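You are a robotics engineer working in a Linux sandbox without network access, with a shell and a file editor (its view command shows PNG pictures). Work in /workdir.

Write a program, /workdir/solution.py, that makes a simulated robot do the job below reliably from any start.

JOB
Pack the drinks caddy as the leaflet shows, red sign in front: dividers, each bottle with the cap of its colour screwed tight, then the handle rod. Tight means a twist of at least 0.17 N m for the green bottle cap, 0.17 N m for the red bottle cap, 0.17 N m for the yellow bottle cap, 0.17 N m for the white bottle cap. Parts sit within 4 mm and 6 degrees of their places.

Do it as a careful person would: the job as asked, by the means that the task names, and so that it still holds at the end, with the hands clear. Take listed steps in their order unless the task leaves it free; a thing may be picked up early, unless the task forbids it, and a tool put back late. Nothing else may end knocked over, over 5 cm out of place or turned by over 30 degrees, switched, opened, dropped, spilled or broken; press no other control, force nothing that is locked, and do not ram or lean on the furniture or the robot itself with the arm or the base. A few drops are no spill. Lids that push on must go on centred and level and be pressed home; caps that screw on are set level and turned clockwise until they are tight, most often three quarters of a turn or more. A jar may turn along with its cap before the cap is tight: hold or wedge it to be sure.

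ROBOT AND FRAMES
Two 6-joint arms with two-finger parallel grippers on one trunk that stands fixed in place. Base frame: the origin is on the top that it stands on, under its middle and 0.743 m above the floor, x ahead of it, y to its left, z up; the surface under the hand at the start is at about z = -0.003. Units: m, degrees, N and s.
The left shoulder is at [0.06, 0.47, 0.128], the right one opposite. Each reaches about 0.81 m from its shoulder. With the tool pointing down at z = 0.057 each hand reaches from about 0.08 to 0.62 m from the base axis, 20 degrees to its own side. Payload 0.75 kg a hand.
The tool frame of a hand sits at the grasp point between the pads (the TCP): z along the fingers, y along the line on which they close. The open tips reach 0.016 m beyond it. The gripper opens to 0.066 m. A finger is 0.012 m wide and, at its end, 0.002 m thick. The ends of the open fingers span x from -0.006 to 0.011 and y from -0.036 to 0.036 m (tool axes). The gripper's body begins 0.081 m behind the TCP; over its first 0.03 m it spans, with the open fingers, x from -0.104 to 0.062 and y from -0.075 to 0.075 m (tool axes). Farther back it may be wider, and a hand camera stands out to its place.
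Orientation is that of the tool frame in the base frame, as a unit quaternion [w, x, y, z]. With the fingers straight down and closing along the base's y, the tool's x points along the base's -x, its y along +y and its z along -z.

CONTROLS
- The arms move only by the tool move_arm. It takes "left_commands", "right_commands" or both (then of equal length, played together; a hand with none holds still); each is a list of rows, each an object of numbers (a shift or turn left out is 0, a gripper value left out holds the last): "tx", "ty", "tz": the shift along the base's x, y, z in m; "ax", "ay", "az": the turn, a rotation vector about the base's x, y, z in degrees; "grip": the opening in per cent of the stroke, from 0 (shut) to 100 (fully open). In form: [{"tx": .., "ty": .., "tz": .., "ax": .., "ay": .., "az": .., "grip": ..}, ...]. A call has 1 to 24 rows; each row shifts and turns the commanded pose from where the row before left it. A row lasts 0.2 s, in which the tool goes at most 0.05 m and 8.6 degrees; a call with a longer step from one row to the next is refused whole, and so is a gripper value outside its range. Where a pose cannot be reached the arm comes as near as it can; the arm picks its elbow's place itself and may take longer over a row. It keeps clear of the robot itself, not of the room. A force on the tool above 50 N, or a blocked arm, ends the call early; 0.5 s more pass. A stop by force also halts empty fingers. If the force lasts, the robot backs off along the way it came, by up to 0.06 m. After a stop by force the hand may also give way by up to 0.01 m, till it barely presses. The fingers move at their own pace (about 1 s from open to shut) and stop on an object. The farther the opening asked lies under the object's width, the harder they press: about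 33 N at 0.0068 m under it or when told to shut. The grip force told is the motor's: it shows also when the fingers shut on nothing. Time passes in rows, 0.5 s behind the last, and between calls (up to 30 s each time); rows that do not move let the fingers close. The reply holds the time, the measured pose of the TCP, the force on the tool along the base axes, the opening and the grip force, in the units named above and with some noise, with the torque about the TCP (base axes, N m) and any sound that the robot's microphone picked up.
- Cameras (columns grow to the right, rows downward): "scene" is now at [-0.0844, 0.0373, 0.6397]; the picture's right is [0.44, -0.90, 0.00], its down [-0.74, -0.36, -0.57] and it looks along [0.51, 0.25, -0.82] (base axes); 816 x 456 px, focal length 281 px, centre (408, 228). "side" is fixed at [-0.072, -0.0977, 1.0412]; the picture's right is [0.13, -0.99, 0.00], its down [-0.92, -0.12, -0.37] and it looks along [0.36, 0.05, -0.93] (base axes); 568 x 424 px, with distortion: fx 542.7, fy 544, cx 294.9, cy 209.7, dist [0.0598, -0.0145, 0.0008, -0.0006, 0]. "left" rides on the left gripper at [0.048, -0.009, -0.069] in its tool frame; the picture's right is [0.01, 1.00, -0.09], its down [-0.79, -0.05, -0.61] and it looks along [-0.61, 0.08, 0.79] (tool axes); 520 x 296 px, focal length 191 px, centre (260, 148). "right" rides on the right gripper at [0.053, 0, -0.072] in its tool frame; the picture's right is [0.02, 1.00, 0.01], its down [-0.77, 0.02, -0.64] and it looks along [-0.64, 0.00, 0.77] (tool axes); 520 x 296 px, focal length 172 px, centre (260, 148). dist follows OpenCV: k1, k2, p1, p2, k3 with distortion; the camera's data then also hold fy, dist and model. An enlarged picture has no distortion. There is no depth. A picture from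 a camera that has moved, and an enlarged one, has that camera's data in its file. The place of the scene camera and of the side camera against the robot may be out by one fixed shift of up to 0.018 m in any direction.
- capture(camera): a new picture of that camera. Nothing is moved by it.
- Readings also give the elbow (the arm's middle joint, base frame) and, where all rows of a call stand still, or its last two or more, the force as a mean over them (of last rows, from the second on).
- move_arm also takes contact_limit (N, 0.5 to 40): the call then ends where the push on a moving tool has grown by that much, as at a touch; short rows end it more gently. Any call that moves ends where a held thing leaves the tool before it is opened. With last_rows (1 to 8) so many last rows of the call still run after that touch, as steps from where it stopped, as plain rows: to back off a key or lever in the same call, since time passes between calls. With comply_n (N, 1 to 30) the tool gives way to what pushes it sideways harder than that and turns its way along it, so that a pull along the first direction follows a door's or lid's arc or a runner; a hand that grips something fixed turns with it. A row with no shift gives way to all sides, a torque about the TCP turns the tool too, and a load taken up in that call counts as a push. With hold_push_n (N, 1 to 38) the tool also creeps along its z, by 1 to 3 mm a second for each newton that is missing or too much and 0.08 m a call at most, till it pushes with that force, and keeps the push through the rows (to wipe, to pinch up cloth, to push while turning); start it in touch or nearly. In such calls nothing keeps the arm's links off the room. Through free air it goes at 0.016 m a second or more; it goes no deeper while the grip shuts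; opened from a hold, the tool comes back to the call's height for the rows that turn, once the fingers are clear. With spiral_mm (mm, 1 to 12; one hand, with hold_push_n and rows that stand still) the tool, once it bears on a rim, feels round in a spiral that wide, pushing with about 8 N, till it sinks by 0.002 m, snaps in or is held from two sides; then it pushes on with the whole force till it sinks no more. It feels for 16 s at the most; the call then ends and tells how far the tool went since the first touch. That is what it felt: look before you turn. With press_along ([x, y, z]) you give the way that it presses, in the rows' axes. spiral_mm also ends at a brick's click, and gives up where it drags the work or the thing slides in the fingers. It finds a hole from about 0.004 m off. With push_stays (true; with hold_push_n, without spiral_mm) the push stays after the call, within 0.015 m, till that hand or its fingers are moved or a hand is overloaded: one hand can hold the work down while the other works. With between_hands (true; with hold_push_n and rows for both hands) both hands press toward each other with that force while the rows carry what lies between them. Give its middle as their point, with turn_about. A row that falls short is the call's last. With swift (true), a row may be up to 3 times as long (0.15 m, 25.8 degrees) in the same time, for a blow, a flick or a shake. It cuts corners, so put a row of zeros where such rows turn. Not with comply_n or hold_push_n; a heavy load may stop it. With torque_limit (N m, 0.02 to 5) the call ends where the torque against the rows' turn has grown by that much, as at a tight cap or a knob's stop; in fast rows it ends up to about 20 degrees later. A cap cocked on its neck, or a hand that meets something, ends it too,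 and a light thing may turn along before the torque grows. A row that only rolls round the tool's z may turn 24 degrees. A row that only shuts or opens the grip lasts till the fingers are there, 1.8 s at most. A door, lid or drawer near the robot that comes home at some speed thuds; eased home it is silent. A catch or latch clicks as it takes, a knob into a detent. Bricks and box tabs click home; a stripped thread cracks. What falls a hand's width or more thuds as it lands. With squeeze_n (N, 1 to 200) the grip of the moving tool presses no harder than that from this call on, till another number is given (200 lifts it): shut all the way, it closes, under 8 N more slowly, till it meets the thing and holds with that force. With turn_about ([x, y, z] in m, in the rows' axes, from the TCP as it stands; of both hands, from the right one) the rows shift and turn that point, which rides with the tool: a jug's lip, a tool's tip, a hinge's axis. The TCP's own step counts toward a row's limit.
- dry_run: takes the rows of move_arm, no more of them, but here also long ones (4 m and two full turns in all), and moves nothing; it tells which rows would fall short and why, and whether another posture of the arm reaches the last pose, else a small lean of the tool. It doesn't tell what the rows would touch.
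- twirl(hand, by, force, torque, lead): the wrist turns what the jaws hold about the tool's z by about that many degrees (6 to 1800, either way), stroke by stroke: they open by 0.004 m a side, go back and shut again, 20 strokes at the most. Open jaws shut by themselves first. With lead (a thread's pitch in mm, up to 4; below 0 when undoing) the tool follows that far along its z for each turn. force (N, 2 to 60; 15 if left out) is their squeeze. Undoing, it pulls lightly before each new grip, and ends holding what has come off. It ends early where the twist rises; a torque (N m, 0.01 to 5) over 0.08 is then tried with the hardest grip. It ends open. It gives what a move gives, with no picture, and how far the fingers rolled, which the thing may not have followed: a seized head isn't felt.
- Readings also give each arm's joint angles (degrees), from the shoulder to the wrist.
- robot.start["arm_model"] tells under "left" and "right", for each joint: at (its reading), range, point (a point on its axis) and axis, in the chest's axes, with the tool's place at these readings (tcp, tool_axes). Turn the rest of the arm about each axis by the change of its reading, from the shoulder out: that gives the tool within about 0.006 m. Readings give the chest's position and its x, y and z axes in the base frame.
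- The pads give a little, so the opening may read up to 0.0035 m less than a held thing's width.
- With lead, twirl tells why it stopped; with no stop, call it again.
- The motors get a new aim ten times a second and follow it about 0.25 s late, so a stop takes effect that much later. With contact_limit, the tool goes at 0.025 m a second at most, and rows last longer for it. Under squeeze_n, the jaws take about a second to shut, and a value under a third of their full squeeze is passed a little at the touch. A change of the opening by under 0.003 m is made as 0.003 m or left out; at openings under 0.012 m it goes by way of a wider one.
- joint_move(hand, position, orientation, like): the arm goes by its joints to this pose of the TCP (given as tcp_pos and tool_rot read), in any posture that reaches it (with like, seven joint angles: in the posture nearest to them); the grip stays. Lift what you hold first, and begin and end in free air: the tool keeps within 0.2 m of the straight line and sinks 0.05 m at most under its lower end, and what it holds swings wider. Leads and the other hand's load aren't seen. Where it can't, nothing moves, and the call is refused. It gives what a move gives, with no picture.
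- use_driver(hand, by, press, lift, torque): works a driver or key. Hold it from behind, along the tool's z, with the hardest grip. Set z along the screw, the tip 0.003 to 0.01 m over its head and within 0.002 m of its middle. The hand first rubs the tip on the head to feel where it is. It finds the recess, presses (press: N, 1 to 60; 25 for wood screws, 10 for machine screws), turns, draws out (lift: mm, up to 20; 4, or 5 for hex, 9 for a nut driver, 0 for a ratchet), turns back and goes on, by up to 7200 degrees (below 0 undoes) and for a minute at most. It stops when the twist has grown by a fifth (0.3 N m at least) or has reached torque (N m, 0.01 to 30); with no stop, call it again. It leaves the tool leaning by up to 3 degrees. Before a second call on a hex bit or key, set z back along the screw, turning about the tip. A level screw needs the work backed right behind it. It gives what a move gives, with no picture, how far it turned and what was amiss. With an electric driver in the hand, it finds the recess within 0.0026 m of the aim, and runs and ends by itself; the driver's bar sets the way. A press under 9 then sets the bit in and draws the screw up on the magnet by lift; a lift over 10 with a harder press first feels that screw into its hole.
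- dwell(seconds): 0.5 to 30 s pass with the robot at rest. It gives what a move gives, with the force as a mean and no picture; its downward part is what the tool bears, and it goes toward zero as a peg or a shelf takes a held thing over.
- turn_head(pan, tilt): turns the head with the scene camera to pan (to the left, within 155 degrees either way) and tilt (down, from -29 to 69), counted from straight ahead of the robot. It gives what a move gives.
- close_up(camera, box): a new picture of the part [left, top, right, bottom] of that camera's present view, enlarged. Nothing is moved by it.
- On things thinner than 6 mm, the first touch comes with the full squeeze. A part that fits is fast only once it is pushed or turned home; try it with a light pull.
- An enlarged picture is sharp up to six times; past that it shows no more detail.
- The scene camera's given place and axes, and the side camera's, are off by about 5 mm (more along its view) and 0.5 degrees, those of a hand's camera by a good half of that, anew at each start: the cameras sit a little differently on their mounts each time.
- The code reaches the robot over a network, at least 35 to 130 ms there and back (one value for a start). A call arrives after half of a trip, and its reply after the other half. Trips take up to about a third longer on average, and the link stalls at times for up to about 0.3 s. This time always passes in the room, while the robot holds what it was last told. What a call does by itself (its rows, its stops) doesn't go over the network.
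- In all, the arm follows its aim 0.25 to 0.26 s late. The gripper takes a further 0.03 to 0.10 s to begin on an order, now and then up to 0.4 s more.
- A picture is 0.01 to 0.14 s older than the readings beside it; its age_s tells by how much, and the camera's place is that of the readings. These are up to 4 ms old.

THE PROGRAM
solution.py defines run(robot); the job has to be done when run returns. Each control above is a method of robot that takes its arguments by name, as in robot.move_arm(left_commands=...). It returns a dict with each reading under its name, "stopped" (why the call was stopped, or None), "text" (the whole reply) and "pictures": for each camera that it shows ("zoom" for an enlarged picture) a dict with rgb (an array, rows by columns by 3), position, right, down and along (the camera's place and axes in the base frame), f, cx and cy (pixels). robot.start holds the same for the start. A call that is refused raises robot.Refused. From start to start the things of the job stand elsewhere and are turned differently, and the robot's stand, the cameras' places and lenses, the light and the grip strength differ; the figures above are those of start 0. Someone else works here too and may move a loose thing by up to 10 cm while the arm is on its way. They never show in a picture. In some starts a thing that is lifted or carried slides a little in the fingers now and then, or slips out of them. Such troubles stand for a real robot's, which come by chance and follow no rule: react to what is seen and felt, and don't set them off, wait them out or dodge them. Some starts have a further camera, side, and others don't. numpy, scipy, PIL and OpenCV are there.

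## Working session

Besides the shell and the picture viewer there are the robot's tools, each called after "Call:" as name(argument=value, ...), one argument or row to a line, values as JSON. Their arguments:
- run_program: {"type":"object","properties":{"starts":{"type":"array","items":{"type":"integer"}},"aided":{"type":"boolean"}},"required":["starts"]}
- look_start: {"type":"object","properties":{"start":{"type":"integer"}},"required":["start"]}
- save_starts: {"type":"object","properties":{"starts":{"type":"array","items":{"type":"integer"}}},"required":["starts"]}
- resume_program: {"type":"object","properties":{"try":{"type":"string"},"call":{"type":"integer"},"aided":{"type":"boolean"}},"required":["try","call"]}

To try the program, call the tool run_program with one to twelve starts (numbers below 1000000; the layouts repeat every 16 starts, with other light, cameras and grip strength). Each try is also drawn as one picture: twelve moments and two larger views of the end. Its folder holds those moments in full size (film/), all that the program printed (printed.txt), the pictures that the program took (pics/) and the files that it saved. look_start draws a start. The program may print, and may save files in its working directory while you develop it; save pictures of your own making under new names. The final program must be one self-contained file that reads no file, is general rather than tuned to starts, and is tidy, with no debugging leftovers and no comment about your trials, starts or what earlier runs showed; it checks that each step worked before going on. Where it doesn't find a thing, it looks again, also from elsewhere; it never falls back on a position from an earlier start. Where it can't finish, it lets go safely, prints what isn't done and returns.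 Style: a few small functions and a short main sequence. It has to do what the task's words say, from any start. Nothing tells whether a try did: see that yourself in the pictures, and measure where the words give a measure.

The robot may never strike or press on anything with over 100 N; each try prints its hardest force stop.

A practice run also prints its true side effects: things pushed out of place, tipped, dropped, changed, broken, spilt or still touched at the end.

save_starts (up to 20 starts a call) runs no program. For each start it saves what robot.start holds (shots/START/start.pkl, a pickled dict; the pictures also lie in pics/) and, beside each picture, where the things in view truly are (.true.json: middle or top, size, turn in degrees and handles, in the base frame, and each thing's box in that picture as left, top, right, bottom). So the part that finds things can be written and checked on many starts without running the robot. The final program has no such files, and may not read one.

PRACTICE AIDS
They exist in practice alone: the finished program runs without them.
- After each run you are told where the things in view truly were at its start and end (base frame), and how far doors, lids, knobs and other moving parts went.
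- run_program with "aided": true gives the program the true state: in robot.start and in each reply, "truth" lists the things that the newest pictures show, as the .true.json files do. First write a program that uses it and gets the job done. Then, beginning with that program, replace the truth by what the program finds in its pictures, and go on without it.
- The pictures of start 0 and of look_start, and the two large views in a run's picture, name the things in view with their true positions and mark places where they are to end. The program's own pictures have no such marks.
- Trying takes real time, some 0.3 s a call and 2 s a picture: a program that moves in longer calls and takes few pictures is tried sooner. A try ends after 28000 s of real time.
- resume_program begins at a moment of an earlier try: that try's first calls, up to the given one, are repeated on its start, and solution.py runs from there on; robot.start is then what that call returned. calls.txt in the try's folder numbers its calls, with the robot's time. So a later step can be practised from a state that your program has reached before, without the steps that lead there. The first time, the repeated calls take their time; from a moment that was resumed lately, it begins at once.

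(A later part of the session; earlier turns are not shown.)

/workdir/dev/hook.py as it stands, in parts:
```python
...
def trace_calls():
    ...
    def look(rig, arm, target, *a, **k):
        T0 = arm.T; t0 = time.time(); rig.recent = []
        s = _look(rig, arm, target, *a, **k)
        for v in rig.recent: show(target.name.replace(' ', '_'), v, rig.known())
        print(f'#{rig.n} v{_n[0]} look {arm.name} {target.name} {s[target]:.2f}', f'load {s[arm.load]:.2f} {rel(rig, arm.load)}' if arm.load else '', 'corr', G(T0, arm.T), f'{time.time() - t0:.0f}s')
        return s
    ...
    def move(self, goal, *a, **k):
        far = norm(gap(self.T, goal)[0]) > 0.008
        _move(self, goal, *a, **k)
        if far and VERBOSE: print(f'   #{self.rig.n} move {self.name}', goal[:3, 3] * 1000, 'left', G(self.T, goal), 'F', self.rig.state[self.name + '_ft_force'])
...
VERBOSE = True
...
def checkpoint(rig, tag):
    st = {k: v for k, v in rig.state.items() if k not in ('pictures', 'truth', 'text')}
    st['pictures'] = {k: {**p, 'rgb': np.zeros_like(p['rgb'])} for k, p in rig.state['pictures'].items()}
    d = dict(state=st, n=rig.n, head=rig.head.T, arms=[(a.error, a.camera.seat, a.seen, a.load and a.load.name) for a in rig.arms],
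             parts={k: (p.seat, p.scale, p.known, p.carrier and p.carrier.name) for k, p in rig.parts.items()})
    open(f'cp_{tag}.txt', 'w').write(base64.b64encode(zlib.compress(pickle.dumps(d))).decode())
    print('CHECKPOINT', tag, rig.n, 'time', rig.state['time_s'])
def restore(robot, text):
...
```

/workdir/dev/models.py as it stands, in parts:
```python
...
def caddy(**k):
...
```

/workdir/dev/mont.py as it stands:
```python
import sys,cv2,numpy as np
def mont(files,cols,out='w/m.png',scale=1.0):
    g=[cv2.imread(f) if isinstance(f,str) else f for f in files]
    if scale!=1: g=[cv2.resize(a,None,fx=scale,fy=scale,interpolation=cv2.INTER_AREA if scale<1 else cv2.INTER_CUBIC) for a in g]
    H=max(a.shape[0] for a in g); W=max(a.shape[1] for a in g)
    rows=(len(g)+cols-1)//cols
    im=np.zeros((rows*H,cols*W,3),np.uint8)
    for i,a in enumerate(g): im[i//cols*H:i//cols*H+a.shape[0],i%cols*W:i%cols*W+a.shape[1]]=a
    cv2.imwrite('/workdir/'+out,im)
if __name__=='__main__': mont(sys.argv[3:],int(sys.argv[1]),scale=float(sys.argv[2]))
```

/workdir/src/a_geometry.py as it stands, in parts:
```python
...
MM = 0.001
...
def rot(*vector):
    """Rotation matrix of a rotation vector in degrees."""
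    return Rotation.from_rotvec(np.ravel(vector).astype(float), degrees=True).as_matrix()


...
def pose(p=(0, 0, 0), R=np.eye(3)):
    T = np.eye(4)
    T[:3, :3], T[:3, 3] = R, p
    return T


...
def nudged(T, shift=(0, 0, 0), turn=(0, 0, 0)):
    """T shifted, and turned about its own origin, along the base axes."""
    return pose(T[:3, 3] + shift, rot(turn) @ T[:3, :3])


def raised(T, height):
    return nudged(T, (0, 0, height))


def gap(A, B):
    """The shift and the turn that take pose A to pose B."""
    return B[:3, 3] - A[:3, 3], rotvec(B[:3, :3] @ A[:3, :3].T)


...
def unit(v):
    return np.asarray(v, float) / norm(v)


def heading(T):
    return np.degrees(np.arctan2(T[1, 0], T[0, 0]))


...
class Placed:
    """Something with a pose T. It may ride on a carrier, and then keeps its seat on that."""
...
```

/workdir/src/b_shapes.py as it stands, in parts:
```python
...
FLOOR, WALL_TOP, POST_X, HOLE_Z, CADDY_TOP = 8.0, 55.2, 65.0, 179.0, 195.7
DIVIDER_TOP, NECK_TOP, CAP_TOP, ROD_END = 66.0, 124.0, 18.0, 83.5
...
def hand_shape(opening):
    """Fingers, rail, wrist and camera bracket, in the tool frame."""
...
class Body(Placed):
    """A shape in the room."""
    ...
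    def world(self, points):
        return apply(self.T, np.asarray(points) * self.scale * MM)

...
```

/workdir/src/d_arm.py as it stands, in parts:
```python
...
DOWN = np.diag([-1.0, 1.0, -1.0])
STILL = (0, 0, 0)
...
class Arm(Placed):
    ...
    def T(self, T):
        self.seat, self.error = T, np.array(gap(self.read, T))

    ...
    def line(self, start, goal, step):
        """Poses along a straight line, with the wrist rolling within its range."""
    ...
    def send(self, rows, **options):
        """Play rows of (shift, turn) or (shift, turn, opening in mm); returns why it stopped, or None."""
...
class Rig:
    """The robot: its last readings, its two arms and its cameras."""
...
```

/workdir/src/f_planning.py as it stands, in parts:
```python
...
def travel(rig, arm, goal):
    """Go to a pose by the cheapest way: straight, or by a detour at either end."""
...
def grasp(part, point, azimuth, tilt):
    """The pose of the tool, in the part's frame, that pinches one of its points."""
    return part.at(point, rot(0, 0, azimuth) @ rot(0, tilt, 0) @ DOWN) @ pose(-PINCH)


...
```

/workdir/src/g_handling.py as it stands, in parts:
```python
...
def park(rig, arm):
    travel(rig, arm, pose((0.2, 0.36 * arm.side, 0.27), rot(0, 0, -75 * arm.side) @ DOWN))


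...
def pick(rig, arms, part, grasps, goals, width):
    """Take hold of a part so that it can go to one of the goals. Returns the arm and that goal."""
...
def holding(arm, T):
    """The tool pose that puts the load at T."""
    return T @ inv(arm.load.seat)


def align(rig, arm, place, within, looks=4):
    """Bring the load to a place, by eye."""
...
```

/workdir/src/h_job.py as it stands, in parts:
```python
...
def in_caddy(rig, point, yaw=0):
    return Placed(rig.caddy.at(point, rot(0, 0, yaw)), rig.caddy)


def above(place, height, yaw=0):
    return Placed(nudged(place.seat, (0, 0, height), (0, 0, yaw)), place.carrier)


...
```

```bash
cd /workdir; for s in 0 6 9; do sed -n '/CHECKPOINT short/,$p' runs/012_start$s/log.txt | cut -c1-170 | grep -v '^  File\|^    ' | head -12; tail -2 runs/012_start$s/calls.txt | cut -c1-250; done; grep -h 'locate\|^scale\|^caddy' runs/012_start*/log.txt | cut -c1-170
```

```text
CHECKPOINT short 214 time 224.1
choose green bottle 1.10 right at [  0.     0.   121.33] z [ 0.25 -0.07 -0.97] x [-0.24 -0.93 -0.27] 0.2s
choose green bottle 1.10 right at [  0.     0.   121.33] z [ 0.25 -0.07 -0.97] x [-0.24 -0.93 -0.27] 0.3s
   #216 move right [ 490.02 -117.87  203.82] left [3.07 3.34 8.77] [ 0.95 -0.66  0.05] F [-8.3, -7.8, -4.3]
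   #217 move right [ 490.02 -117.87  203.82] left [-0.83 -1.56  0.27] [ 0.02 -0.14  0.09] F [-9.6, -8.5, -4.5]
#218 v46 look right green bottle 0.71  corr [0.99 4.66 5.2 ] [-0.06 -0.06 -0.42] 1s
choose green bottle 1.15 right at [  0.     0.   121.33] z [ 0.25 -0.07 -0.97] x [-0.24 -0.93 -0.27] 0.2s
   #219 move right [ 497.61 -112.92  166.46] left [-0.74 -1.56 -3.78] [-0.38  0.38  0.02] F [3.5, 2.7, 2.6]
#221 v47 look right green bottle 0.63  corr [ 1.05 -2.2  -0.63] [ 0.35  0.18 -0.08] 1s
   #232 move right [ 504.89 -108.69  136.73] left [  1.09   0.46 -18.69] [-1.09  1.12  0.11] F [-0.5, 1.4, 3.3]
   #233 move right [ 504.89 -108.69  136.73] left [-0.01  0.36  0.41] [-0.17 -0.01 -0.09] F [-1.0, -0.1, 1.8]
Traceback (most recent call last):
233 243.1 s move_arm
234 244.0 s move_arm
CHECKPOINT short 233 time 253.4
choose green bottle 1.11 right at [  0.     0.   120.39] z [ 0.25 -0.07 -0.97] x [-0.2  -0.95 -0.25] 0.4s
choose green bottle 1.11 right at [  0.     0.   120.39] z [ 0.25 -0.07 -0.97] x [-0.2  -0.95 -0.25] 0.4s
   #235 move right [ 433.97 -101.21  205.07] left [1.01 0.84 6.25] [0.66 0.03 0.38] F [-5.8, -5.5, -2.9]
#237 v48 look right green bottle 0.73  corr [ 8.88 -5.56 -0.61] [1.38 2.2  0.44] 1s
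choose green bottle 1.15 right at [  0.     0.   120.39] z [ 0.25 -0.07 -0.97] x [-0.2  -0.95 -0.25] 0.4s
   #238 move right [435.8  -93.66 169.45] left [-1.35  0.65 -6.77] [-0.35  0.2  -0.34] F [1.4, 1.8, 3.9]
#240 v49 look right green bottle 0.68  corr [-0.53  1.4  -2.63] [-0.09 -0.84  0.09] 1s
   #244 move right [438.41 -85.06 138.8 ] left [-3.91  0.85 -9.29] [-0.54  0.84 -0.14] F [1.0, -0.3, 2.9]
   #245 move right [438.41 -85.06 138.8 ] left [-0.21  0.35  0.71] [-0.27  0.31 -0.13] F [1.3, 0.1, 2.6]
Traceback (most recent call last):
<run_path>.Trouble: the fingers missed the green bottle
245 267.9 s move_arm
246 269.1 s move_arm
CHECKPOINT short 232 time 245.8
choose green bottle 1.11 right at [  0.   0. 118.] z [ 0.22 -0.13 -0.97] x [-0.47 -0.84 -0.26] 0.4s
choose green bottle 1.11 right at [  0.   0. 118.] z [ 0.22 -0.13 -0.97] x [-0.47 -0.84 -0.26] 0.4s
   #234 move right [418.98 -77.05 202.31] left [0.64 3.91 6.97] [0.64 0.08 0.65] F [-7.3, -6.7, -3.4]
   #235 move right [418.98 -77.05 202.31] left [ 0.64 -0.49 -0.83] [-0.18 -0.17 -0.11] F [-7.9, -7.6, -2.4]
#236 v50 look right green bottle 0.65  corr [5.75 3.29 2.06] [-0.01  0.91  0.16] 2s
choose green bottle 1.15 right at [  0.   0. 118.] z [ 0.22 -0.13 -0.97] x [-0.47 -0.84 -0.26] 0.4s
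   #237 move right [420.97 -67.79 163.48] left [-1.81 -0.61 -5.12] [-0.49  0.03 -0.03] F [0.7, 1.0, 2.6]
#239 v51 look right green bottle 0.67  corr [-1.17 -0.23 -1.78] [ 0.3  -0.52 -0.12] 1s
   #242 move right [420.67 -59.8  132.87] left [-3.75  0.61 -4.14] [-0.58  0.43  0.33] F [0.8, 0.7, 2.5]
Traceback (most recent call last):
<run_path>.Trouble: the fingers missed the green bottle
244 260.9 s move_arm
245 261.9 s move_arm
locate [('caddy', True)] 18s
locate [('green bottle', True), ('red bottle', True), ('yellow bottle', True), ('white bottle', True)] 23s
locate [('green cap', True), ('red cap', True), ('yellow cap', True), ('white cap', True)] 4s
locate [('long divider', True)] 6s
locate [('short divider', True)] 5s
locate [('rod', True)] 6s
scale 1.0325561513992996 97.26894116401672
caddy [160.52 -44.33  -5.74] -89.81334917017821 {'name': 'drinks caddy', 'centre': [0.16, -0.056, 0.096], 'size': [0.141, 0.117, 0.198], 'yaw': -90.0, 'tilt': 0, 'foot_to
locate [('caddy', True)] 21s
locate [('green bottle', True), ('red bottle', True), ('yellow bottle', True), ('white bottle', True)] 24s
locate [('green cap', True), ('red cap', False), ('yellow cap', True), ('white cap', True)] 4s
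locate [('long divider', True)] 6s
locate [('short divider', True)] 5s
locate [('rod', True)] 2s
locate [('red cap', False)] 0s
locate [('red cap', True)] 0s
scale 1.060700665148348 114.64662671089172
caddy [160.98 -39.75  -1.51] -90.1476475254605 {'name': 'drinks caddy', 'centre': [0.158, -0.049, 0.099], 'size': [0.149, 0.123, 0.208], 'yaw': -91.0, 'tilt': 0, 'foot_to
locate [('caddy', True)] 19s
locate [('green bottle', True), ('red bottle', True), ('yellow bottle', True), ('white bottle', True)] 23s
locate [('green cap', True), ('red cap', True), ('yellow cap', True), ('white cap', True)] 4s
locate [('long divider', True)] 6s
locate [('short divider', True)] 5s
locate [('rod', True)] 5s
scale 1.0245727064981918 99.32289624214172
caddy [160.64 -40.35   5.09] -89.85203806382079 {'name': 'drinks caddy', 'centre': [0.146, -0.044, 0.093], 'size': [0.142, 0.117, 0.199], 'yaw': -90.0, 'tilt': 0, 'foot_t
locate [('caddy', True)] 18s
locate [('green bottle', True), ('red bottle', True), ('yellow bottle', True), ('white bottle', True)] 23s
locate [('green cap', True), ('red cap', True), ('yellow cap', True), ('white cap', True)] 4s
locate [('long divider', True)] 6s
locate [('short divider', True)] 5s
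locate [('rod', True)] 6s
scale 1.0042549831855576 98.98299384117126
caddy [160.52 -49.05   0.51] -90.06738419945435 {'name': 'drinks caddy', 'centre': [0.146, -0.059, 0.089], 'size': [0.139, 0.115, 0.195], 'yaw': -91.0, 'tilt': 0, 'foot_t
```

```bash
cd /workdir; ls runs/012_start0/film | tail -5; grep -c . runs/012_start0/calls.txt; python3 dev/mont.py 2 0.8 runs/012_start0/v04[67]*.jpg runs/012_start6/v04[89]*.jpg; cat runs/012_start0/printed.txt | tail -5
```

```text
07_137s.png
08_163s.png
09_183s.png
10_215s.png
11_244s.png
234
                 ~~~~^^^^^^^^^^^^^^^^^^^^^^^^^^^^^^^^^^^^^^^^^^^^
  File "solution.py", line 864, in pick
    raise Trouble(f"the fingers missed the {part.name}")
<run_path>.Trouble: the fingers missed the green bottle
```

View /workdir/w/m.png

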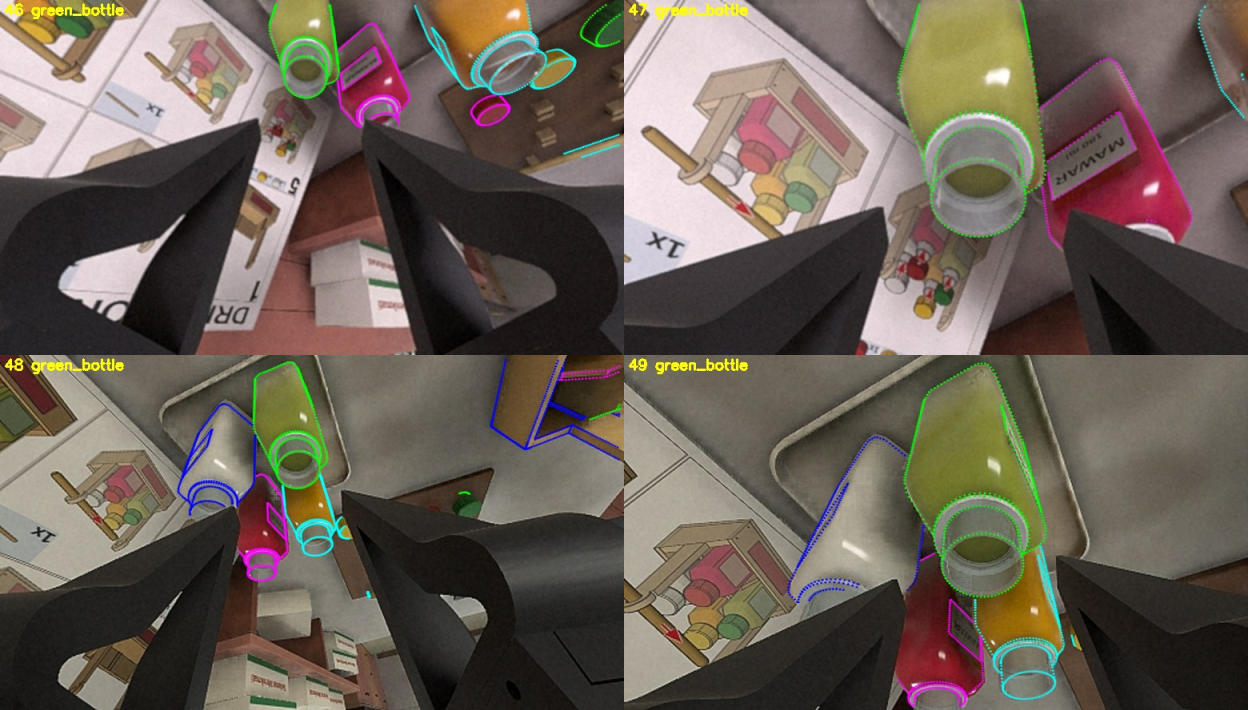

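```bash
cd /workdir; cat > solution.py <<'E'
def run(robot):
    def m(rows,**k):
        r=robot.move_arm(right_commands=rows,**k); print(r['right_tcp_pos'],r['right_grip_width'],r['right_grasp_force'],r['right_ft_force'],r['stopped'],[t['foot_top_z'] for t in r.get('truth',[]) if 'cane' in t['name']]); return r
    r=m([{'grip':0}]); robot.capture(camera='right')
    m([{'grip':70}]); m([{'tz':0.012}]); m([{'grip':0}]); robot.capture(camera='right')
    m([{'tz':0.015}]*3); r=robot.capture(camera='right'); print([t for t in r['truth'] if 'cane' in t['name']])
E
```

```text
(no output)
```

Call:
resume_program(
  try="012_start0",
  call=233,
  aided=true,
)

```text
start 0: the program ran to its end; ended at 249 s after 8 calls; force stops 0; side effects: bottle cane is still touched; picture: runs/013_start0/film.png
truly, at the start (base frame, m): drinks caddy middle [0.231, -0.067, 0.096], turned -118.0 degrees; long pale divider middle [0.345, 0.263, 0.04], turned -127.0 degrees; short dark divider middle [0.341, 0.192, 0.04], turned 177.0 degrees; cane juice bottle middle [0.503, -0.119, 0.065], turned 55.0 degrees; rose drink bottle middle [0.494, -0.048, 0.065], turned -9.0 degrees; turmeric drink bottle middle [0.416, -0.023, 0.065], turned -97.0 degrees; coconut milk bottle middle [0.413, -0.117, 0.065], turned 61.0 degrees; handle rod middle [0.349, 0.334, 0.025], turned 177.0 degrees; green bottle cap middle [0.314, 0.108, 0.016], turned 149.0 degrees; red bottle cap middle [0.423, 0.136, 0.016], turned 68.0 degrees; yellow bottle cap middle [0.364, 0.12, 0.016], turned -163.0 degrees; white bottle cap middle [0.254, 0.117, 0.016], turned 6.0 degrees; divider board middle [0.343, 0.228, 0.01], turned -3.0 degrees; bottle tray middle [0.454, -0.08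, 0.004], turned -99.0 degrees; packed snack box middle [0.689, 0.19, 0.228], turned -88.0 degrees; packed snack box middle [0.699, 0.188, 0.171], turned -90.0 degrees
truly, at the end (base frame, m): drinks caddy middle [0.161, -0.055, 0.096], turned -90.0 degrees; long pale divider middle [0.162, -0.054, 0.037], turned -90.0 degrees; short dark divider middle [0.161, -0.055, 0.037], turned 0.0 degrees; cane juice bottle middle [0.503, -0.118, 0.103], turned 56.0 degrees; rose drink bottle middle [0.494, -0.048, 0.065], turned -9.0 degrees; turmeric drink bottle middle [0.416, -0.023, 0.065], turned -97.0 degrees; coconut milk bottle middle [0.413, -0.117, 0.065], turned 61.0 degrees; handle rod middle [0.349, 0.334, 0.025], turned 177.0 degrees; green bottle cap middle [0.314, 0.108, 0.016], turned 149.0 degrees; red bottle cap middle [0.423, 0.136, 0.016], turned 68.0 degrees; yellow bottle cap middle [0.364, 0.12, 0.016], turned -163.0 degrees; white bottle cap middle [0.254, 0.117, 0.016], turned 6.0 degrees; bottle tray middle [0.454, -0.08, 0.004], turned -99.0 degrees; leaflet middle [0.659, -0.225, 0.128], turned -91.0 degrees; divider board middle [0.343, 0.228, 0.01], turned -3.0 degrees; packed snack box middle [0.699, 0.188, 0.171], turned -90.0 degrees
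[0.5043, -0.1148, 0.1285] 0.0308 33.4 [-3.1, -1.5, 0.6] None [[0.002, 0.128]]
[0.5044, -0.115, 0.1285] 0.0458 0.2 [0.1, -0.7, 0.1] None [[0.002, 0.128]]
[0.503, -0.1165, 0.1324] 0.0458 0.0 [-8.3, -5.6, -2.4] None [[0.002, 0.128]]
[0.5034, -0.1162, 0.1349] 0.0262 32.6 [-4.8, -3.9, 1.7] None [[0.002, 0.128]]
[0.5038, -0.1153, 0.1729] 0.0262 33.2 [-12.4, -8.5, -8.8] None [[0.039, 0.166]]
[{'name': 'cane juice bottle', 'centre': [0.503, -0.118, 0.103], 'size': [0.051, 0.041, 0.126], 'yaw': 56.0, 'tilt': 1, 'foot_top_z': [0.039, 0.166]}]
```

```bash
cd /workdir; ls src runs | tr '\n' ' '; echo; cat src/g_handling.py; sed -n '/^class Arm/,/^class Rig/p' src/d_arm.py | sed -n '/def send/,$p'
```

```text
runs: 002_start1 003_start6 004_start1 005_start1 006_start9 007_start5 008_start5 009_start16 009_start17 009_start18 009_start19 009_start20 009_start21 009_start22 009_start23 010_start24 010_start25 010_start26 010_start27 010_start28 010_start29 010_start30 010_start31 011_start0 011_start1 011_start6 011_start9 012_start0 012_start1 012_start6 012_start9 013_start0  src: a_geometry.py b_shapes.py c_vision.py d_arm.py e_finding.py f_planning.py g_handling.py h_job.py 
# ---------------------------------------------------------------- handling

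PLAY = [2, 0.6, 2, 1.5, 2, 0.8]
IN_SIGHT = np.array([(0.1, -0.2, 0), (0.1, 0.42, 0), (0.56, -0.22, 0.15), (0.52, 0.42, 0.05)])


def look(rig, arm, target, margin=25, head=False):
    """Correct the poses of an arm, its load and a target by the cameras. Returns the share of edges seen of each part."""
    points = np.vstack([body.bounds(margin) for body in (target, arm.load) if body])
    views = [rig.view(points, arm)] + ([rig.view(points)] if head else [])
    bodies, free = rig.known(), {arm: arm.doubt()}
    if free[arm][0] > 2:
        search(arm, free[arm], views[0], bodies)
    if arm.load:
        free[arm.load] = PLAY
        search(arm.load, PLAY, views[0], bodies)
    if target is not rig.caddy and not target.carrier and target is not arm.load:
        fit(views[:1], bodies, free)
        free[target] = freedom(target, 3, 1.5, 35 if target.shape is BOTTLE else 3)
        search(target, free[target], views[0], bodies)
    elif head and arm.load is not rig.caddy:
        free[rig.caddy] = [1, 1, 0.5, 0.2, 0.2, 0.7]
    shares = fit(views, bodies, free)
    arm.seen = arm.read
    return shares


def park(rig, arm):
    travel(rig, arm, pose((0.2, 0.36 * arm.side, 0.27), rot(0, 0, -75 * arm.side) @ DOWN))


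def survey(rig):
    """Find the parts whose places are not known: by the head camera, and then by each hand's from above."""
    if len(rig.known()) < len(rig.parts):
        find_missing(rig, rig.view(IN_SIGHT), 0.5)
    for arm, x, y, yaw in ((rig.right, 0.36, -0.19, 55), (rig.left, 0.28, 0.3, -85)):
        if len(rig.known()) < len(rig.parts) and rig.caddy.known and not arm.load:
            travel(rig, arm, pose((x, y, 0.26), rot(0, 0, yaw) @ DOWN))
            look(rig, arm, rig.caddy, 400)
            find_missing(rig, rig.view(grid((0.12, 0.55), (y + 0.05, y - 0.25 * arm.side), (0, 0.12)), arm), 0.45)
            park(rig, arm)


def pick(rig, arms, part, grasps, goals, width):
    """Take hold of a part so that it can go to one of the goals. Returns the arm and that goal."""
    width *= part.scale
    for back, margin in ((0.07, 80), (0.03, 20)):
        merit, arm, hold, goal = choose(rig, arms, part, grasps, goals, width)
        if merit < 0:
            raise Trouble(f"there is no way to take the {part.name}")
        arms = [arm]
        if abs(arm.opening - min(width + 18, STROKE)) > 3:
            arm.grip(width + 18)
        travel(rig, arm, along(part.T @ hold, -back))
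        if look(rig, arm, part, margin)[part] < 0.3:
            part.known = False
            raise Trouble(f"the {part.name} is not where it was")
    arm.settle(along(part.T @ hold, -0.025), 1.5)
    arm.move(part.T @ hold, 0.01)
    arm.settle(part.T @ hold, 1.2, 5)
    arm.grip(0)
    if abs(arm.opening - width + 1.5) > 3.5:
        raise Trouble(f"the fingers missed the {part.name}")
    arm.load, part.carrier, part.seat = part, arm, inv(hold)
    return arm, goal


def release(arm, carrier=None, wider=10):
    """Let go of the load and draw the fingers back."""
    arm.load.ride(carrier)
    arm.load = None
    arm.grip(arm.opening + wider)
    arm.move(along(arm.T, -0.035), 0.012)


def holding(arm, T):
    """The tool pose that puts the load at T."""
    return T @ inv(arm.load.seat)


def align(rig, arm, place, within, looks=4):
    """Bring the load to a place, by eye."""
    for _ in range(looks):
        look(rig, arm, rig.caddy, 10, head=True)
        goal = holding(arm, place.T)
        if arm.miss(goal) < within:
            return
        arm.settle(goal, 0.7 * within)


    def send(self, rows, **options):
        """Play rows of (shift, turn) or (shift, turn, opening in mm); returns why it stopped, or None."""
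        rows = [dict(zip(("tx", "ty", "tz", "ax", "ay", "az", "grip"),
                         map(float, [*row[0], *row[1], *(min(100, 100 * g / STROKE) for g in row[2:])])))
                for row in rows]
        for k in range(0, len(rows), 24):
            stopped = self.rig.call("move_arm", **{f"{self.name}_commands": rows[k:k + 24]}, **options)["stopped"]
            if stopped:
                return stopped
        return None

    def move(self, goal, step=0.03, **options):
        poses = [nudged(T, *-self.error) for T in self.line(self.T, goal, step)]
        stopped = self.send([gap(a, b) for a, b in zip(poses, poses[1:])], **options)
        if stopped:
            raise Trouble(f"the {self.name} arm was stopped: {stopped}")

    def miss(self, goal):
        """How far it is from a goal, as one figure in mm."""
        shift, turn = gap(self.T @ self.pivot(), goal @ self.pivot())
        return max(norm(shift * (1, 1, 0.6)) / MM, norm(turn * (0.7, 0.7, 1.2)))

    def settle(self, goal, within=1.0, tries=10):
        """Work the soft joints onto a goal, in free air."""
        for k in range(tries):
            if self.miss(goal) < within:
                return
            self.move(nudged(self.T, *np.multiply(gap(self.T, goal), 1 if k < 2 else 0.7)), 0.01)

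    def grip(self, opening, **options):
        self.send([(STILL, STILL, opening)], **options)


class Rig:
```

```bash
cd /workdir; cat > dev/build.sh <<'E'
#!/bin/bash
# build.sh [experiment [checkpoint file]]
cd /workdir
if [ -z "$1" ]; then cat src/*.py > solution.py; else cat src/*.py dev/hook.py dev/$1.py > solution.py; fi
if [ -n "$2" ]; then echo "CP = '$(cat $2)'" >> solution.py; fi
python3 -m py_compile solution.py
E
cat > dev/e6.py <<'E'
trace_calls(); VERBOSE=False
@guarded
def run(robot):
    rig = restore(robot, CP); caddy=rig.caddy; part=rig.parts['short divider']
    places = [in_caddy(rig, (0, 0, FLOOR), yaw + 90) for yaw in (0, 180)]
    grasps = [(grasp(part, (x, 0, DIVIDER_TOP - 8), azimuth, tilt), -0.012 * abs(x) - 0.002 * abs(tilt))
              for x in (-30, -24, -18, -13, 13, 18, 24, 30) for azimuth in (0, 180) for tilt in range(-32, 33, 4)]
    arm, place = pick(rig, [rig.left], part, grasps, places, 5)
    arm.move(raised(arm.T, 0.04), 0.012)
    rib = above(place, 53.4 * caddy.scale * MM - place.seat[2, 3])
    travel(rig, arm, holding(arm, above(rib, 0.04).T))
    align(rig, arm, above(rib, 0.028), 1.5, 2); checkpoint(rig,'over')
    def st(tag):
        s,t=gap(rib.T, part.T); print(f'   #{rig.n} {tag} off', s*1000, t, 'F', rig.state['left_ft_force'], 't', rig.state['time_s'])
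    for off,yaw in ((0,0),(1.7,0),(-1.7,0),(2.5,1),(-2.5,-1),(0,1.5),(0,0)):
        print('TRY',off,yaw)
        aim=Placed(nudged(rib.seat,(off*MM,0,0),(0,0,yaw)),caddy)
        for h in (16,12,8,4):
            arm.move(holding(arm, above(aim,h*MM).T),0.004); st(f'h{h}')
        look(rig, arm, caddy, 10, head=True)
        across=rib.T[:3,1]
        for k in range(5):
            a=(0,3,4,5,6)[k]*MM; w=(0,0,1,-1,2)[k]
            rows=[(across*a*s*0.5,(0,0,w*s*0.5)) for s in (1,1,-1,-1,-1,-1,1,1)] if k else [(STILL,STILL)]*3
            stop=arm.send(rows,hold_push_n=3,press_along=[0,0,-1]); st(f'w{k}')
            if k==0 and off==0: print(rig.state['text'][:400])
            if gap(rib.T,part.T)[0][2]<-0.006: break
        look(rig, arm, caddy, 10, head=True); print('caddy',caddy.T[:3,3]*1000,heading(caddy.T))
        arm.move(raised(arm.T, 0.03-gap(rib.T,part.T)[0][2]),0.006); arm.move(holding(arm, above(rib,0.028).T)); look(rig, arm, caddy, 10, head=True)
E
dev/build.sh e6 runs/012_start1/cp_long.txt
```

```text
(no output)
```

Call:
resume_program(
  try="012_start1",
  call=123,
  aided=true,
)

```text
start 1: the program ran to its end; ended at 292 s after 143 calls; force stops 0; side effects: drinks short is still touched; picture: runs/014_start1/film.png
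truly, at the start (base frame, m): drinks caddy middle [0.206, -0.065, 0.099], turned -76.0 degrees; long pale divider middle [0.256, 0.25, 0.041], turned -47.0 degrees; short dark divider middle [0.27, 0.174, 0.041], turned -178.0 degrees; cane juice bottle middle [0.45, -0.132, 0.066], turned -124.0 degrees; rose drink bottle middle [0.432, -0.022, 0.066], turned 8.0 degrees; turmeric drink bottle middle [0.366, -0.117, 0.066], turned 117.0 degrees; coconut milk bottle middle [0.364, -0.042, 0.066], turned -84.0 degrees; handle rod middle [0.263, 0.323, 0.025], turned -178.0 degrees; green bottle cap middle [0.308, 0.107, 0.015], turned 113.0 degrees; red bottle cap middle [0.252, 0.109, 0.015], turned -36.0 degrees; yellow bottle cap middle [0.192, 0.106, 0.015], turned 157.0 degrees; white bottle cap middle [0.374, 0.1, 0.015], turned -162.0 degrees; bottle tray middle [0.406, -0.09, 0.002], turned -82.0 degrees; divider board middle [0.268, 0.211, 0.009], turned 2.0 degrees; packed snack box middle [0.616, 0.211, 0.23], turned -96.0 degrees; packed snack box middle [0.627, 0.208, 0.17], turned -98.0 degrees
truly, at the end (base frame, m): drinks caddy middle [0.156, -0.033, 0.099], turned -92.0 degrees; long pale divider middle [0.156, -0.033, 0.038], turned -92.0 degrees; short dark divider middle [0.156, -0.038, 0.12], turned -2.0 degrees; cane juice bottle middle [0.45, -0.132, 0.066], turned -124.0 degrees; rose drink bottle middle [0.432, -0.022, 0.066], turned 8.0 degrees; turmeric drink bottle middle [0.366, -0.117, 0.066], turned 117.0 degrees; coconut milk bottle middle [0.364, -0.042, 0.066], turned -84.0 degrees; handle rod middle [0.263, 0.326, 0.025], turned -178.0 degrees; green bottle cap middle [0.308, 0.11, 0.015], turned 113.0 degrees; red bottle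 cap middle [0.251, 0.112, 0.015], turned -36.0 degrees; yellow bottle cap middle [0.191, 0.109, 0.015], turned 157.0 degrees; white bottle cap middle [0.374, 0.102, 0.015], turned -163.0 degrees; bottle tray middle [0.406, -0.09, 0.002], turned -82.0 degrees; divider board middle [0.268, 0.214, 0.009], turned 2.0 degrees
```

```bash
cd /workdir; cut -c1-165 runs/014_start1/log.txt | sed 's/look left caddy//'
```

```text
choose short divider 0.78 left at [25.46  0.   61.52] z [-0.34  0.   -0.94] x [0.94 0.   0.35] 1.7s
#127 v1 look left short divider 0.53  corr [-6.15  2.02  1.24] [-0.88 -1.72 -0.04] 1s
choose short divider 0.84 left at [25.46  0.   61.52] z [-0.34  0.   -0.94] x [0.94 0.   0.35] 1.5s
#130 v2 look left short divider 0.50  corr [0.82 1.38 1.27] [-1.16  0.32  0.39] 1s
#140 v4  0.73 load 0.67 est [  0.64   0.83 120.88  89.06] true [  0.   2. 123.  89.] tilt 4 corr [ 4.99 -2.32 -4.71] [ 1.95  2.16 -0.56] 2s
#146 v6  0.66 load 0.75 est [  0.59   0.36 122.4  -89.95] true [  0.   0. 123. -90.] tilt 1 corr [-0.25 -0.54  0.24] [ 0.22 -0.03 -0.1 ] 2s
CHECKPOINT over 150 time 184.3
TRY 0 0
   #151 h16 off [-0.42  0.63 17.37] [-0.17  0.2  -0.05] F [-0.3, -5.9, 1.7] t 185.7
   #152 h12 off [-0.12 -0.79 15.17] [-0.54  0.2   0.12] F [-0.6, -3.7, 1.9] t 186.7
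   #153 h8 off [ 1.02 -0.16 10.89] [-0.3  -0.03  0.04] F [-0.6, -0.6, 2.7] t 187.7
   #154 h4 off [1.02 0.13 4.19] [ 0.17 -0.02  0.01] F [0.2, 1.7, 1.3] t 188.6
#156 v8  0.66 load 0.81 est [ -0.2    1.25  96.19 -89.94] true [ -1.   1.  96. -90.] tilt 1 corr [-0.37  0.14  0.27] [-0.   -0.02 -0.04] 2s
   #157 w0 off [ 1.7  -0.12 -0.64] [ 0.16 -1.1   0.06] F [-0.2, -0.7, 2.8] t 190.5
time_s: 190.5
left_tcp_pos: [0.1319, -0.0457, 0.1108]
left_tool_rot: [-0.012, 0.981, -0.011, 0.194]
left_ft_force: [-0.2, -0.7, 2.8]
left_mean force: [0.17, -0.76, 2.22]
left_moment: [0.15, 0.02, 0.04]
left_grip_width: 0.0042
left_grasp_force: 32.9
left_joint angles: [90.5, 35.4, 0.0, 62.8, -22.6, 83.7, -88.0]
left_elbow: [0.058, 0.248, 0.338]
right_tcp_pos: [0.1989, -0.372, 0.2647]
right_tool_rot
   #158 w1 off [  1.38   2.47 -21.3 ] [ 0.5  -0.98  0.12] F [-0.3, 3.5, 0.9] t 192.7
#160 v10  0.66 load 0.85 est [ 0.22  1.07 72.32 89.98] true [  1.   0.  71. -90.] tilt 1 corr [-0.39 -0.26  0.39] [-0.2   0.03 -0.01] 2s
caddy [161.03 -36.48  -1.32] -89.4423786279716
#164 v12  0.69 load 0.75 est [  1.73  -0.2  118.96 -89.92] true [  2.  -1. 118. -90.] tilt 1 corr [ 0.74 -0.   -0.13] [-0.01  0.1   0.26] 2s
TRY 1.7 0
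   #165 h16 off [-0.53 -3.42 19.85] [-0.54  0.38 -0.17] F [-0.2, -13.1, 0.7] t 198.3
   #166 h12 off [ 0.29 -1.44 13.71] [-0.45  0.27 -0.04] F [0.6, -1.6, -1.5] t 199.7
   #167 h8 off [ 0.28 -0.92 13.81] [-0.37  0.27  0.2 ] F [0.1, 1.4, -1.7] t 200.6
   #168 h4 off [ 0.71 -4.21 11.34] [-0.94 -0.32  0.24] F [0.7, 0.4, 2.3] t 201.8
#170 v14  0.65 load 0.81 est [  3.62   0.94 102.95 -89.78] true [  4.  -1. 101. -90.] tilt 1 corr [-0.38  0.27 -0.09] [ 0.16 -0.07 -0.27] 2s
   #171 w0 off [ 1.84 -4.59  5.35] [-0.85 -1.53 -0.26] F [0.0, -2.3, 2.2] t 203.6
   #172 w1 off [ 2.19 -2.64  0.94] [-0.55 -1.86  0.13] F [1.0, 10.0, -0.2] t 205.8
   #173 w2 off [ 2.46 -3.17  1.09] [-0.63 -2.11 -0.11] F [0.4, 8.4, -0.9] t 208.1
   #174 w3 off [ 1.99 -2.21  1.04] [-0.44 -1.86  0.15] F [0.5, 11.1, -0.1] t 210.3
   #175 w4 off [ 2.47 -4.45  0.93] [-1.77 -2.14 -1.08] F [0.8, -10.1, 8.7] t 212.0
#177 v16  0.66 load 0.79 est [ 3.78  1.9  94.03 89.92] true [ 4. -1. 91. 89.] tilt 2 corr [-0.17 -0.21  0.12] [ 0.01 -0.04 -0.05] 2s
caddy [160.63 -34.15  -1.33] -89.62891946729343
#181 v18  0.70 load 0.77 est [  2.2   -1.68 123.42  89.42] true [  2.  -4. 123.  89.] tilt 3 corr [ 0.54 -0.22  0.09] [-0.06  0.03  0.16] 2s
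TRY -1.7 0
   #182 h16 off [ 0.28  1.01 17.22] [0.   0.39 0.04] F [0.4, -7.0, 1.7] t 217.3
   #183 h12 off [ 1.22  1.36 11.95] [-0.01  0.16  0.16] F [0.2, -4.7, -0.2] t 218.2
   #184 h8 off [-0.75  1.23 11.41] [-0.13  0.05  0.14] F [0.9, -5.4, 1.9] t 219.2
   #185 h4 off [-1.54  2.4   1.01] [-0.04  0.04 -0.43] F [-0.4, -9.5, 3.8] t 220.2
#187 v20  0.65 load 0.84 est [-1.22 -2.12 92.33 89.35] true [-2. -4. 92. 89.] tilt 3 corr [-0.49  0.38 -0.06] [ 0.09  0.09 -0.06] 2s
   #188 w0 off [-2.52  1.34  0.76] [ 0.22  0.9  -0.65] F [0.6, -9.4, 5.2] t 222.0
   #189 w1 off [-2.3   2.04  1.32] [-0.5   0.78 -0.52] F [0.4, 8.6, -1.5] t 224.2
   #190 w2 off [-1.93 -1.58  0.96] [-1.24  0.53 -0.17] F [-0.4, -5.9, 11.3] t 225.5
   #191 w3 off [-1.58 -1.29  1.08] [-1.15  0.3  -0.04] F [1.2, -10.0, 10.2] t 227.1
   #192 w4 off [-1.29 -0.56  0.98] [-1.2   0.31  0.3 ] F [0.1, -9.9, 10.0] t 228.7
#194 v22  0.63 load 0.85 est [ -0.41  -2.76  91.54 -89.49] true [ -0.95  -3.02  92.   -89.  ] tilt 3 corr [-0.1   0.16  0.31] [-0.12  0.04 -0.14] 2s
caddy [160.45 -32.53  -1.31] -90.1376367997432
#198 v24  0.60 load 0.72 est [  4.48   1.92 122.2   89.54] true [  4.96   2.09 123.   -90.  ] tilt 0 corr [ 0.73 -2.7  -0.25] [-0.12 -0.05 -0.17] 2s
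TRY 2.5 1
   #199 h16 off [ 1.91 -5.63 28.19] [-0.89 -0.49  0.95] F [-0.8, -0.6, 2.1] t 233.9
   #200 h12 off [ 0.01 -1.88  8.74] [ 0.01 -0.04  1.1 ] F [-1.2, 8.0, -1.4] t 235.7
   #201 h8 off [ 0.1  -1.28  7.14] [ 0.35 -0.04  1.16] F [1.3, 9.1, -0.8] t 236.4
   #202 h4 off [-0.45 -3.55  5.6 ] [-0.22  0.21  1.06] F [0.2, -0.2, 1.1] t 237.4
#204 v26  0.68 load 0.83 est [  4.32  -1.05  95.96 -88.9 ] true [  4.02  -0.93  97.   -88.  ] tilt 1 corr [-0.49  1.98  0.04] [ 0.06 -0.21  0.15] 2s
   #205 w0 off [-1.25 -4.86  0.56] [-0.08  0.69  1.18] F [0.9, -1.8, 2.7] t 239.3
   #206 w1 off [-0.71 -6.66 -2.17] [-0.62  0.21  0.97] F [-0.1, -9.4, 10.3] t 241.0
   #207 w2 off [-0.64 -6.11 -2.03] [-0.91  0.33  1.27] F [-0.2, -9.1, 10.2] t 242.6
   #208 w3 off [-0.83 -6.59 -2.23] [-0.56  0.32  0.63] F [0.1, -9.6, 8.8] t 244.0
   #209 w4 off [-1.01 -6.54 -2.17] [-1.15  0.21  1.34] F [-0.8, -11.5, 8.4] t 245.6
#211 v28  0.69 load 0.79 est [  5.97  -1.05  89.27 -88.51] true [  5.02  -0.91  91.   -88.  ] tilt 2 corr [-0.42  0.47  0.43] [0.04 0.07 0.02] 2s
caddy [159.56 -27.81  -0.76] -90.11489186218172
#215 v30  0.62 load 0.75 est [  4.44   1.67 118.6  -89.05] true [  4.96   1.17 120.   -89.  ] tilt 0 corr [ 0.13 -0.37 -0.39] [-0.29 -0.04  0.27] 2s
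TRY -2.5 -1
   #216 h16 off [ 2.26  1.59 20.64] [-0.06 -0.53 -0.01] F [-0.1, -13.1, 0.9] t 250.9
   #217 h12 off [ 2.26  1.45 20.64] [-0.17 -0.53 -0.03] F [0.4, -12.7, 0.6] t 251.7
   #218 h8 off [ 2.26  1.45 20.64] [-0.17 -0.53 -0.03] F [0.3, -13.3, 0.2] t 252.6
   #219 h4 off [ 2.26  1.45 20.64] [-0.17 -0.53 -0.03] F [-0.1, -12.5, 1.0] t 253.4
#221 v32  0.67 load 0.80 est [ -1.4    1.78 113.72  89.92] true [ -1.07   1.96 114.   -90.  ] tilt 0 corr [-0.24  0.52  0.76] [ 0.09  0.06 -0.24] 2s
   #222 w0 off [ 1.7   1.38 22.08] [-0.03 -0.01 -0.08] F [0.8, -12.0, 0.3] t 254.8
   #223 w1 off [ 1.7   0.25 22.08] [-0.14 -0.01 -0.1 ] F [0.2, 0.9, -1.4] t 256.0
   #224 w2 off [ 1.62 -3.8  24.06] [-0.97 -0.12 -0.02] F [-0.1, 2.9, 0.4] t 257.1
   #225 w3 off [ 1.5  -7.05 18.2 ] [-0.85 -0.01 -0.7 ] F [0.5, 6.0, 0.5] t 258.4
   #226 w4 off [ 1.   -9.72  5.08] [-0.54 -0.    0.17] F [0.2, -5.3, 0.5] t 259.7
#228 v34  0.69 load 0.81 est [ 9.48  1.24 97.43 89.86] true [  9.96   1.35  97.   -90.  ] tilt 1 corr [-0.03  0.04  0.17] [ 0.05 -0.1  -0.2 ] 2s
caddy [158.75 -24.89  -0.25] -91.00183660104724
#232 v36  0.70 load 0.77 est [  1.38   0.51 122.16  89.74] true [  2.     0.07 121.   -90.  ] tilt 0 corr [ 0.2   0.11 -0.18] [ 0.04 -0.   -0.06] 2s
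TRY 0 1.5
   #233 h16 off [-0.53 -0.43 24.5 ] [-0.42 -0.17  1.05] F [-0.6, -8.0, 0.8] t 264.8
   #234 h12 off [-0.53 -0.43 24.4 ] [-0.42 -0.17  1.05] F [-0.5, -8.7, 1.2] t 265.8
   #235 h8 off [-0.53 -0.43 24.4 ] [-0.42 -0.17  1.05] F [-0.4, -7.6, 0.8] t 266.5
   #236 h4 off [-0.53 -0.43 24.4 ] [-0.42 -0.17  1.05] F [0.0, -9.2, 1.0] t 267.3
#238 v38  0.69 load 0.79 est [  0.12  -0.85 116.42 -88.93] true [  1.07  -1.96 115.   -88.  ] tilt 1 corr [-0.47  0.12  0.17] [0.02 0.08 0.03] 2s
   #239 w0 off [-0.96 -0.46 24.77] [-0.53 -0.    1.07] F [-0.8, -8.9, 1.5] t 268.8
time_s: 268.8
left_tcp_pos: [0.1279, -0.0313, 0.1345]
left_tool_rot: [-0.007, 0.98, -0.011, 0.201]
left_ft_force: [-0.8, -8.9, 1.5]
left_moment: [0.16, -0.05, 0.03]
left_grip_width: 0.0042
left_grasp_force: 33.2
left_joint angles: [91.3, 31.0, 0.0, 66.0, -23.4, 84.6, -87.5]
left_elbow: [0.0552, 0.265, 0.355]
left hand out of reach, approached as far as the arm can: row 1 (row 1: the arm would meet
   #240 w1 off [-1.03 -1.81 24.69] [-0.89 -0.02  1.12] F [-0.6, 2.2, 1.2] t 269.9
   #241 w2 off [-1.16 -4.89 17.87] [-1.37  0.01  1.85] F [0.5, -1.2, 0.8] t 271.3
   #242 w3 off [-1.25 -8.57 15.09] [-1.7  0.   1.1] F [-0.4, -2.3, 2.0] t 272.5
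   #243 w4 off [-0.37 -8.66  0.77] [-0.88  0.01  1.71] F [0.5, -8.4, 1.6] t 273.9
#245 v40  0.70 load 0.83 est [  8.53  -0.75  89.29 -88.1 ] true [  9.03  -0.69  91.   -88.  ] tilt 1 corr [ 0.14 -0.31 -0.04] [ 0.04 -0.06  0.27] 2s
caddy [158.3  -24.49   0.18] -91.03580719584262
#249 v42  0.69 load 0.78 est [  1.75  -0.07 125.25 -89.72] true [  2.03  -0.93 125.   -89.  ] tilt 1 corr [ 0.1   0.35 -0.12] [ 0.1  -0.05 -0.28] 2s
TRY 0 0
   #250 h16 off [ 0.28 -0.55 24.86] [-0.38 -0.07 -0.16] F [0.5, -11.1, 0.7] t 279.5
   #251 h12 off [ 0.58 -0.65 24.26] [-0.38 -0.07 -0.16] F [0.4, -10.2, 0.8] t 280.4
   #252 h8 off [ 0.58 -0.65 24.26] [-0.38 -0.07 -0.16] F [-0.9, -10.7, 1.1] t 281.2
   #253 h4 off [ 0.58 -0.65 24.26] [-0.38 -0.07 -0.16] F [-0.9, -11.0, 2.2] t 282.0
#255 v44  0.68 load 0.80 est [  0.18   0.41 116.51  89.94] true [  1.     0.03 116.   -90.  ] tilt 1 corr [-0.14  0.16  0.32] [-0.07  0.05  0.09] 2s
   #256 w0 off [ 0.25 -0.54 24.87] [-0.45  0.08 -0.07] F [-0.5, -10.6, 1.3] t 283.4
time_s: 283.4
left_tcp_pos: [0.1293, -0.0308, 0.1355]
left_tool_rot: [-0.005, 0.98, -0.022, 0.199]
left_ft_force: [-0.5, -10.6, 1.3]
left_moment: [0.18, -0.01, 0.07]
left_grip_width: 0.0042
left_grasp_force: 32.9
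left_joint angles: [91.0, 30.4, 0.0, 66.8, -23.2, 83.8, -88.8]
left_elbow: [0.0561, 0.267, 0.3571]
left hand out of reach, approached as far as the arm can: row 1 (row 1: the arm would me
   #257 w1 off [ 0.15 -2.11 24.68] [-0.88  0.08 -0.26] F [-0.7, -4.2, 0.5] t 284.6
   #258 w2 off [-0.05 -5.39 24.98] [-1.32  0.09  0.25] F [0.8, -0.5, 2.6] t 285.8
   #259 w3 off [ 0.05 -7.14 18.78] [-1.    0.08 -0.28] F [-0.4, 9.0, -0.6] t 286.9
   #260 w4 off [ -0.15 -10.34   6.47] [-0.76  0.09  0.35] F [-0.9, -7.0, 1.5] t 288.4
#262 v46  0.70 load 0.83 est [  9.85   0.01  97.1  -89.76] true [ 10.03  -0.65  96.   -89.  ] tilt 1 corr [-0.02 -0.09 -0.3 ] [-0.01  0.05  0.01] 2s
caddy [158.33 -24.51   0.27] -91.04859592159109
#266 v48  0.67 load 0.74 est [  4.26   0.58 125.25  89.95] true [  5.     0.17 125.   -90.  ] tilt 1 corr [0.32 0.06 0.2 ] [ 0.05 -0.04 -0.04] 2s
```

```bash
cd /workdir; cat > dev/e7.py <<'E'
trace_calls(); VERBOSE=False
@guarded
def run(robot):
    rig = Rig(robot)
    for a in rig.arms: a.move(raised(a.T,0.04)); park(rig,a)
    arm=rig.left
    def rowsto(T):
        P=arm.line(arm.T,T,0.05); 
        return [gap(a,b) for a,b in zip(P,P[1:])]
    if robot.start['left_tcp_pos'][0]>0.339:
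      for z in (0.11,0.2):
        for yaw,tilt in ((0,0),(180,0),(-90,0),(180,20),(0,-20),(-45,0),(-135,0)):
            last=None
            for x in range(200,20,-10):
                T=pose((x*MM,-0.03,z),rot(0,0,yaw)@rot(0,tilt,0)@DOWN)
                mid=nudged(T,(0.12,0.05,0.0)); rows=[]
                P=arm.line(arm.T,mid,0.05); P=[P[0],P[len(P)//2],P[-1],T]
                r=robot.dry_run(left_commands=[dict(zip(('tx','ty','tz','ax','ay','az'),map(float,np.r_[gap(a,b)]))) for a,b in zip(P,P[1:])])
                if 'meet' in r['text'] or 'short' in r['text'].replace('none falls short','').replace('no row falls short',''): 
                    if x<200 or last: break
                last=r['text']
            tool=Placed(T); h=Body('',hand_shape(66),carrier=tool); C=h.world(h.shape.skin); k=norm(C[:,:2],axis=1).argmin()
            print(z,yaw,tilt,'blocked at x',x,'nearest',C[k]*1000,'r %.0f'%(norm(C[k,:2])*1000),r['text'][:160].replace('\n',' '))
      print(last)
    p=np.array([0.42,0.16,0.14]); rad=unit((p-arm.shoulder)*(1,1,0)); tan=np.cross((0,0,1),rad); az=np.degrees(np.arctan2(rad[1],rad[0]))
    foot=pose((0.02,0,0.065)); arm.pivot=lambda: foot
    rnd=np.random.default_rng(1)
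    for R in (rot(0,0,az-90)@rot(0,20,0)@DOWN,):
      for mode in ('plain','hop','wobble','hop30'):
        for rep in range(3):
            goal=pose(p+rnd.normal(size=3)*0.004,R); arm.move(nudged(goal,(0.03,-0.02,0.04),(3,3,5))); arm.move(goal); out=[]
            for k in range(6):
                s,t=gap(arm.T@foot,goal@foot); out.append('%5.1f %4.1f %4.1f %4.1f'%(s@rad*1e3,s@tan*1e3,s[2]*1e3,t[2]))
                s,t=gap(arm.T,goal); H=np.array([0,0,0.03 if mode=='hop30' else 0.022])
                if mode=='plain': rows=[(s-(0,0,0.0),t)]
                else:
                    rows=[(s+H,t),(STILL,STILL)]
                    if mode=='wobble':
                        ws,wt=tan*0.009,rad*1.0+np.array([0,0,2.0])
                        rows=[(s+H+ws,t+wt),(STILL,STILL),(-ws,-wt)]
                    rows+=[(-H/4,STILL)]*4
                arm.send(rows)
            print(mode,' | '.join(out))
E
dev/build.sh e7
```

```text
(no output)
```

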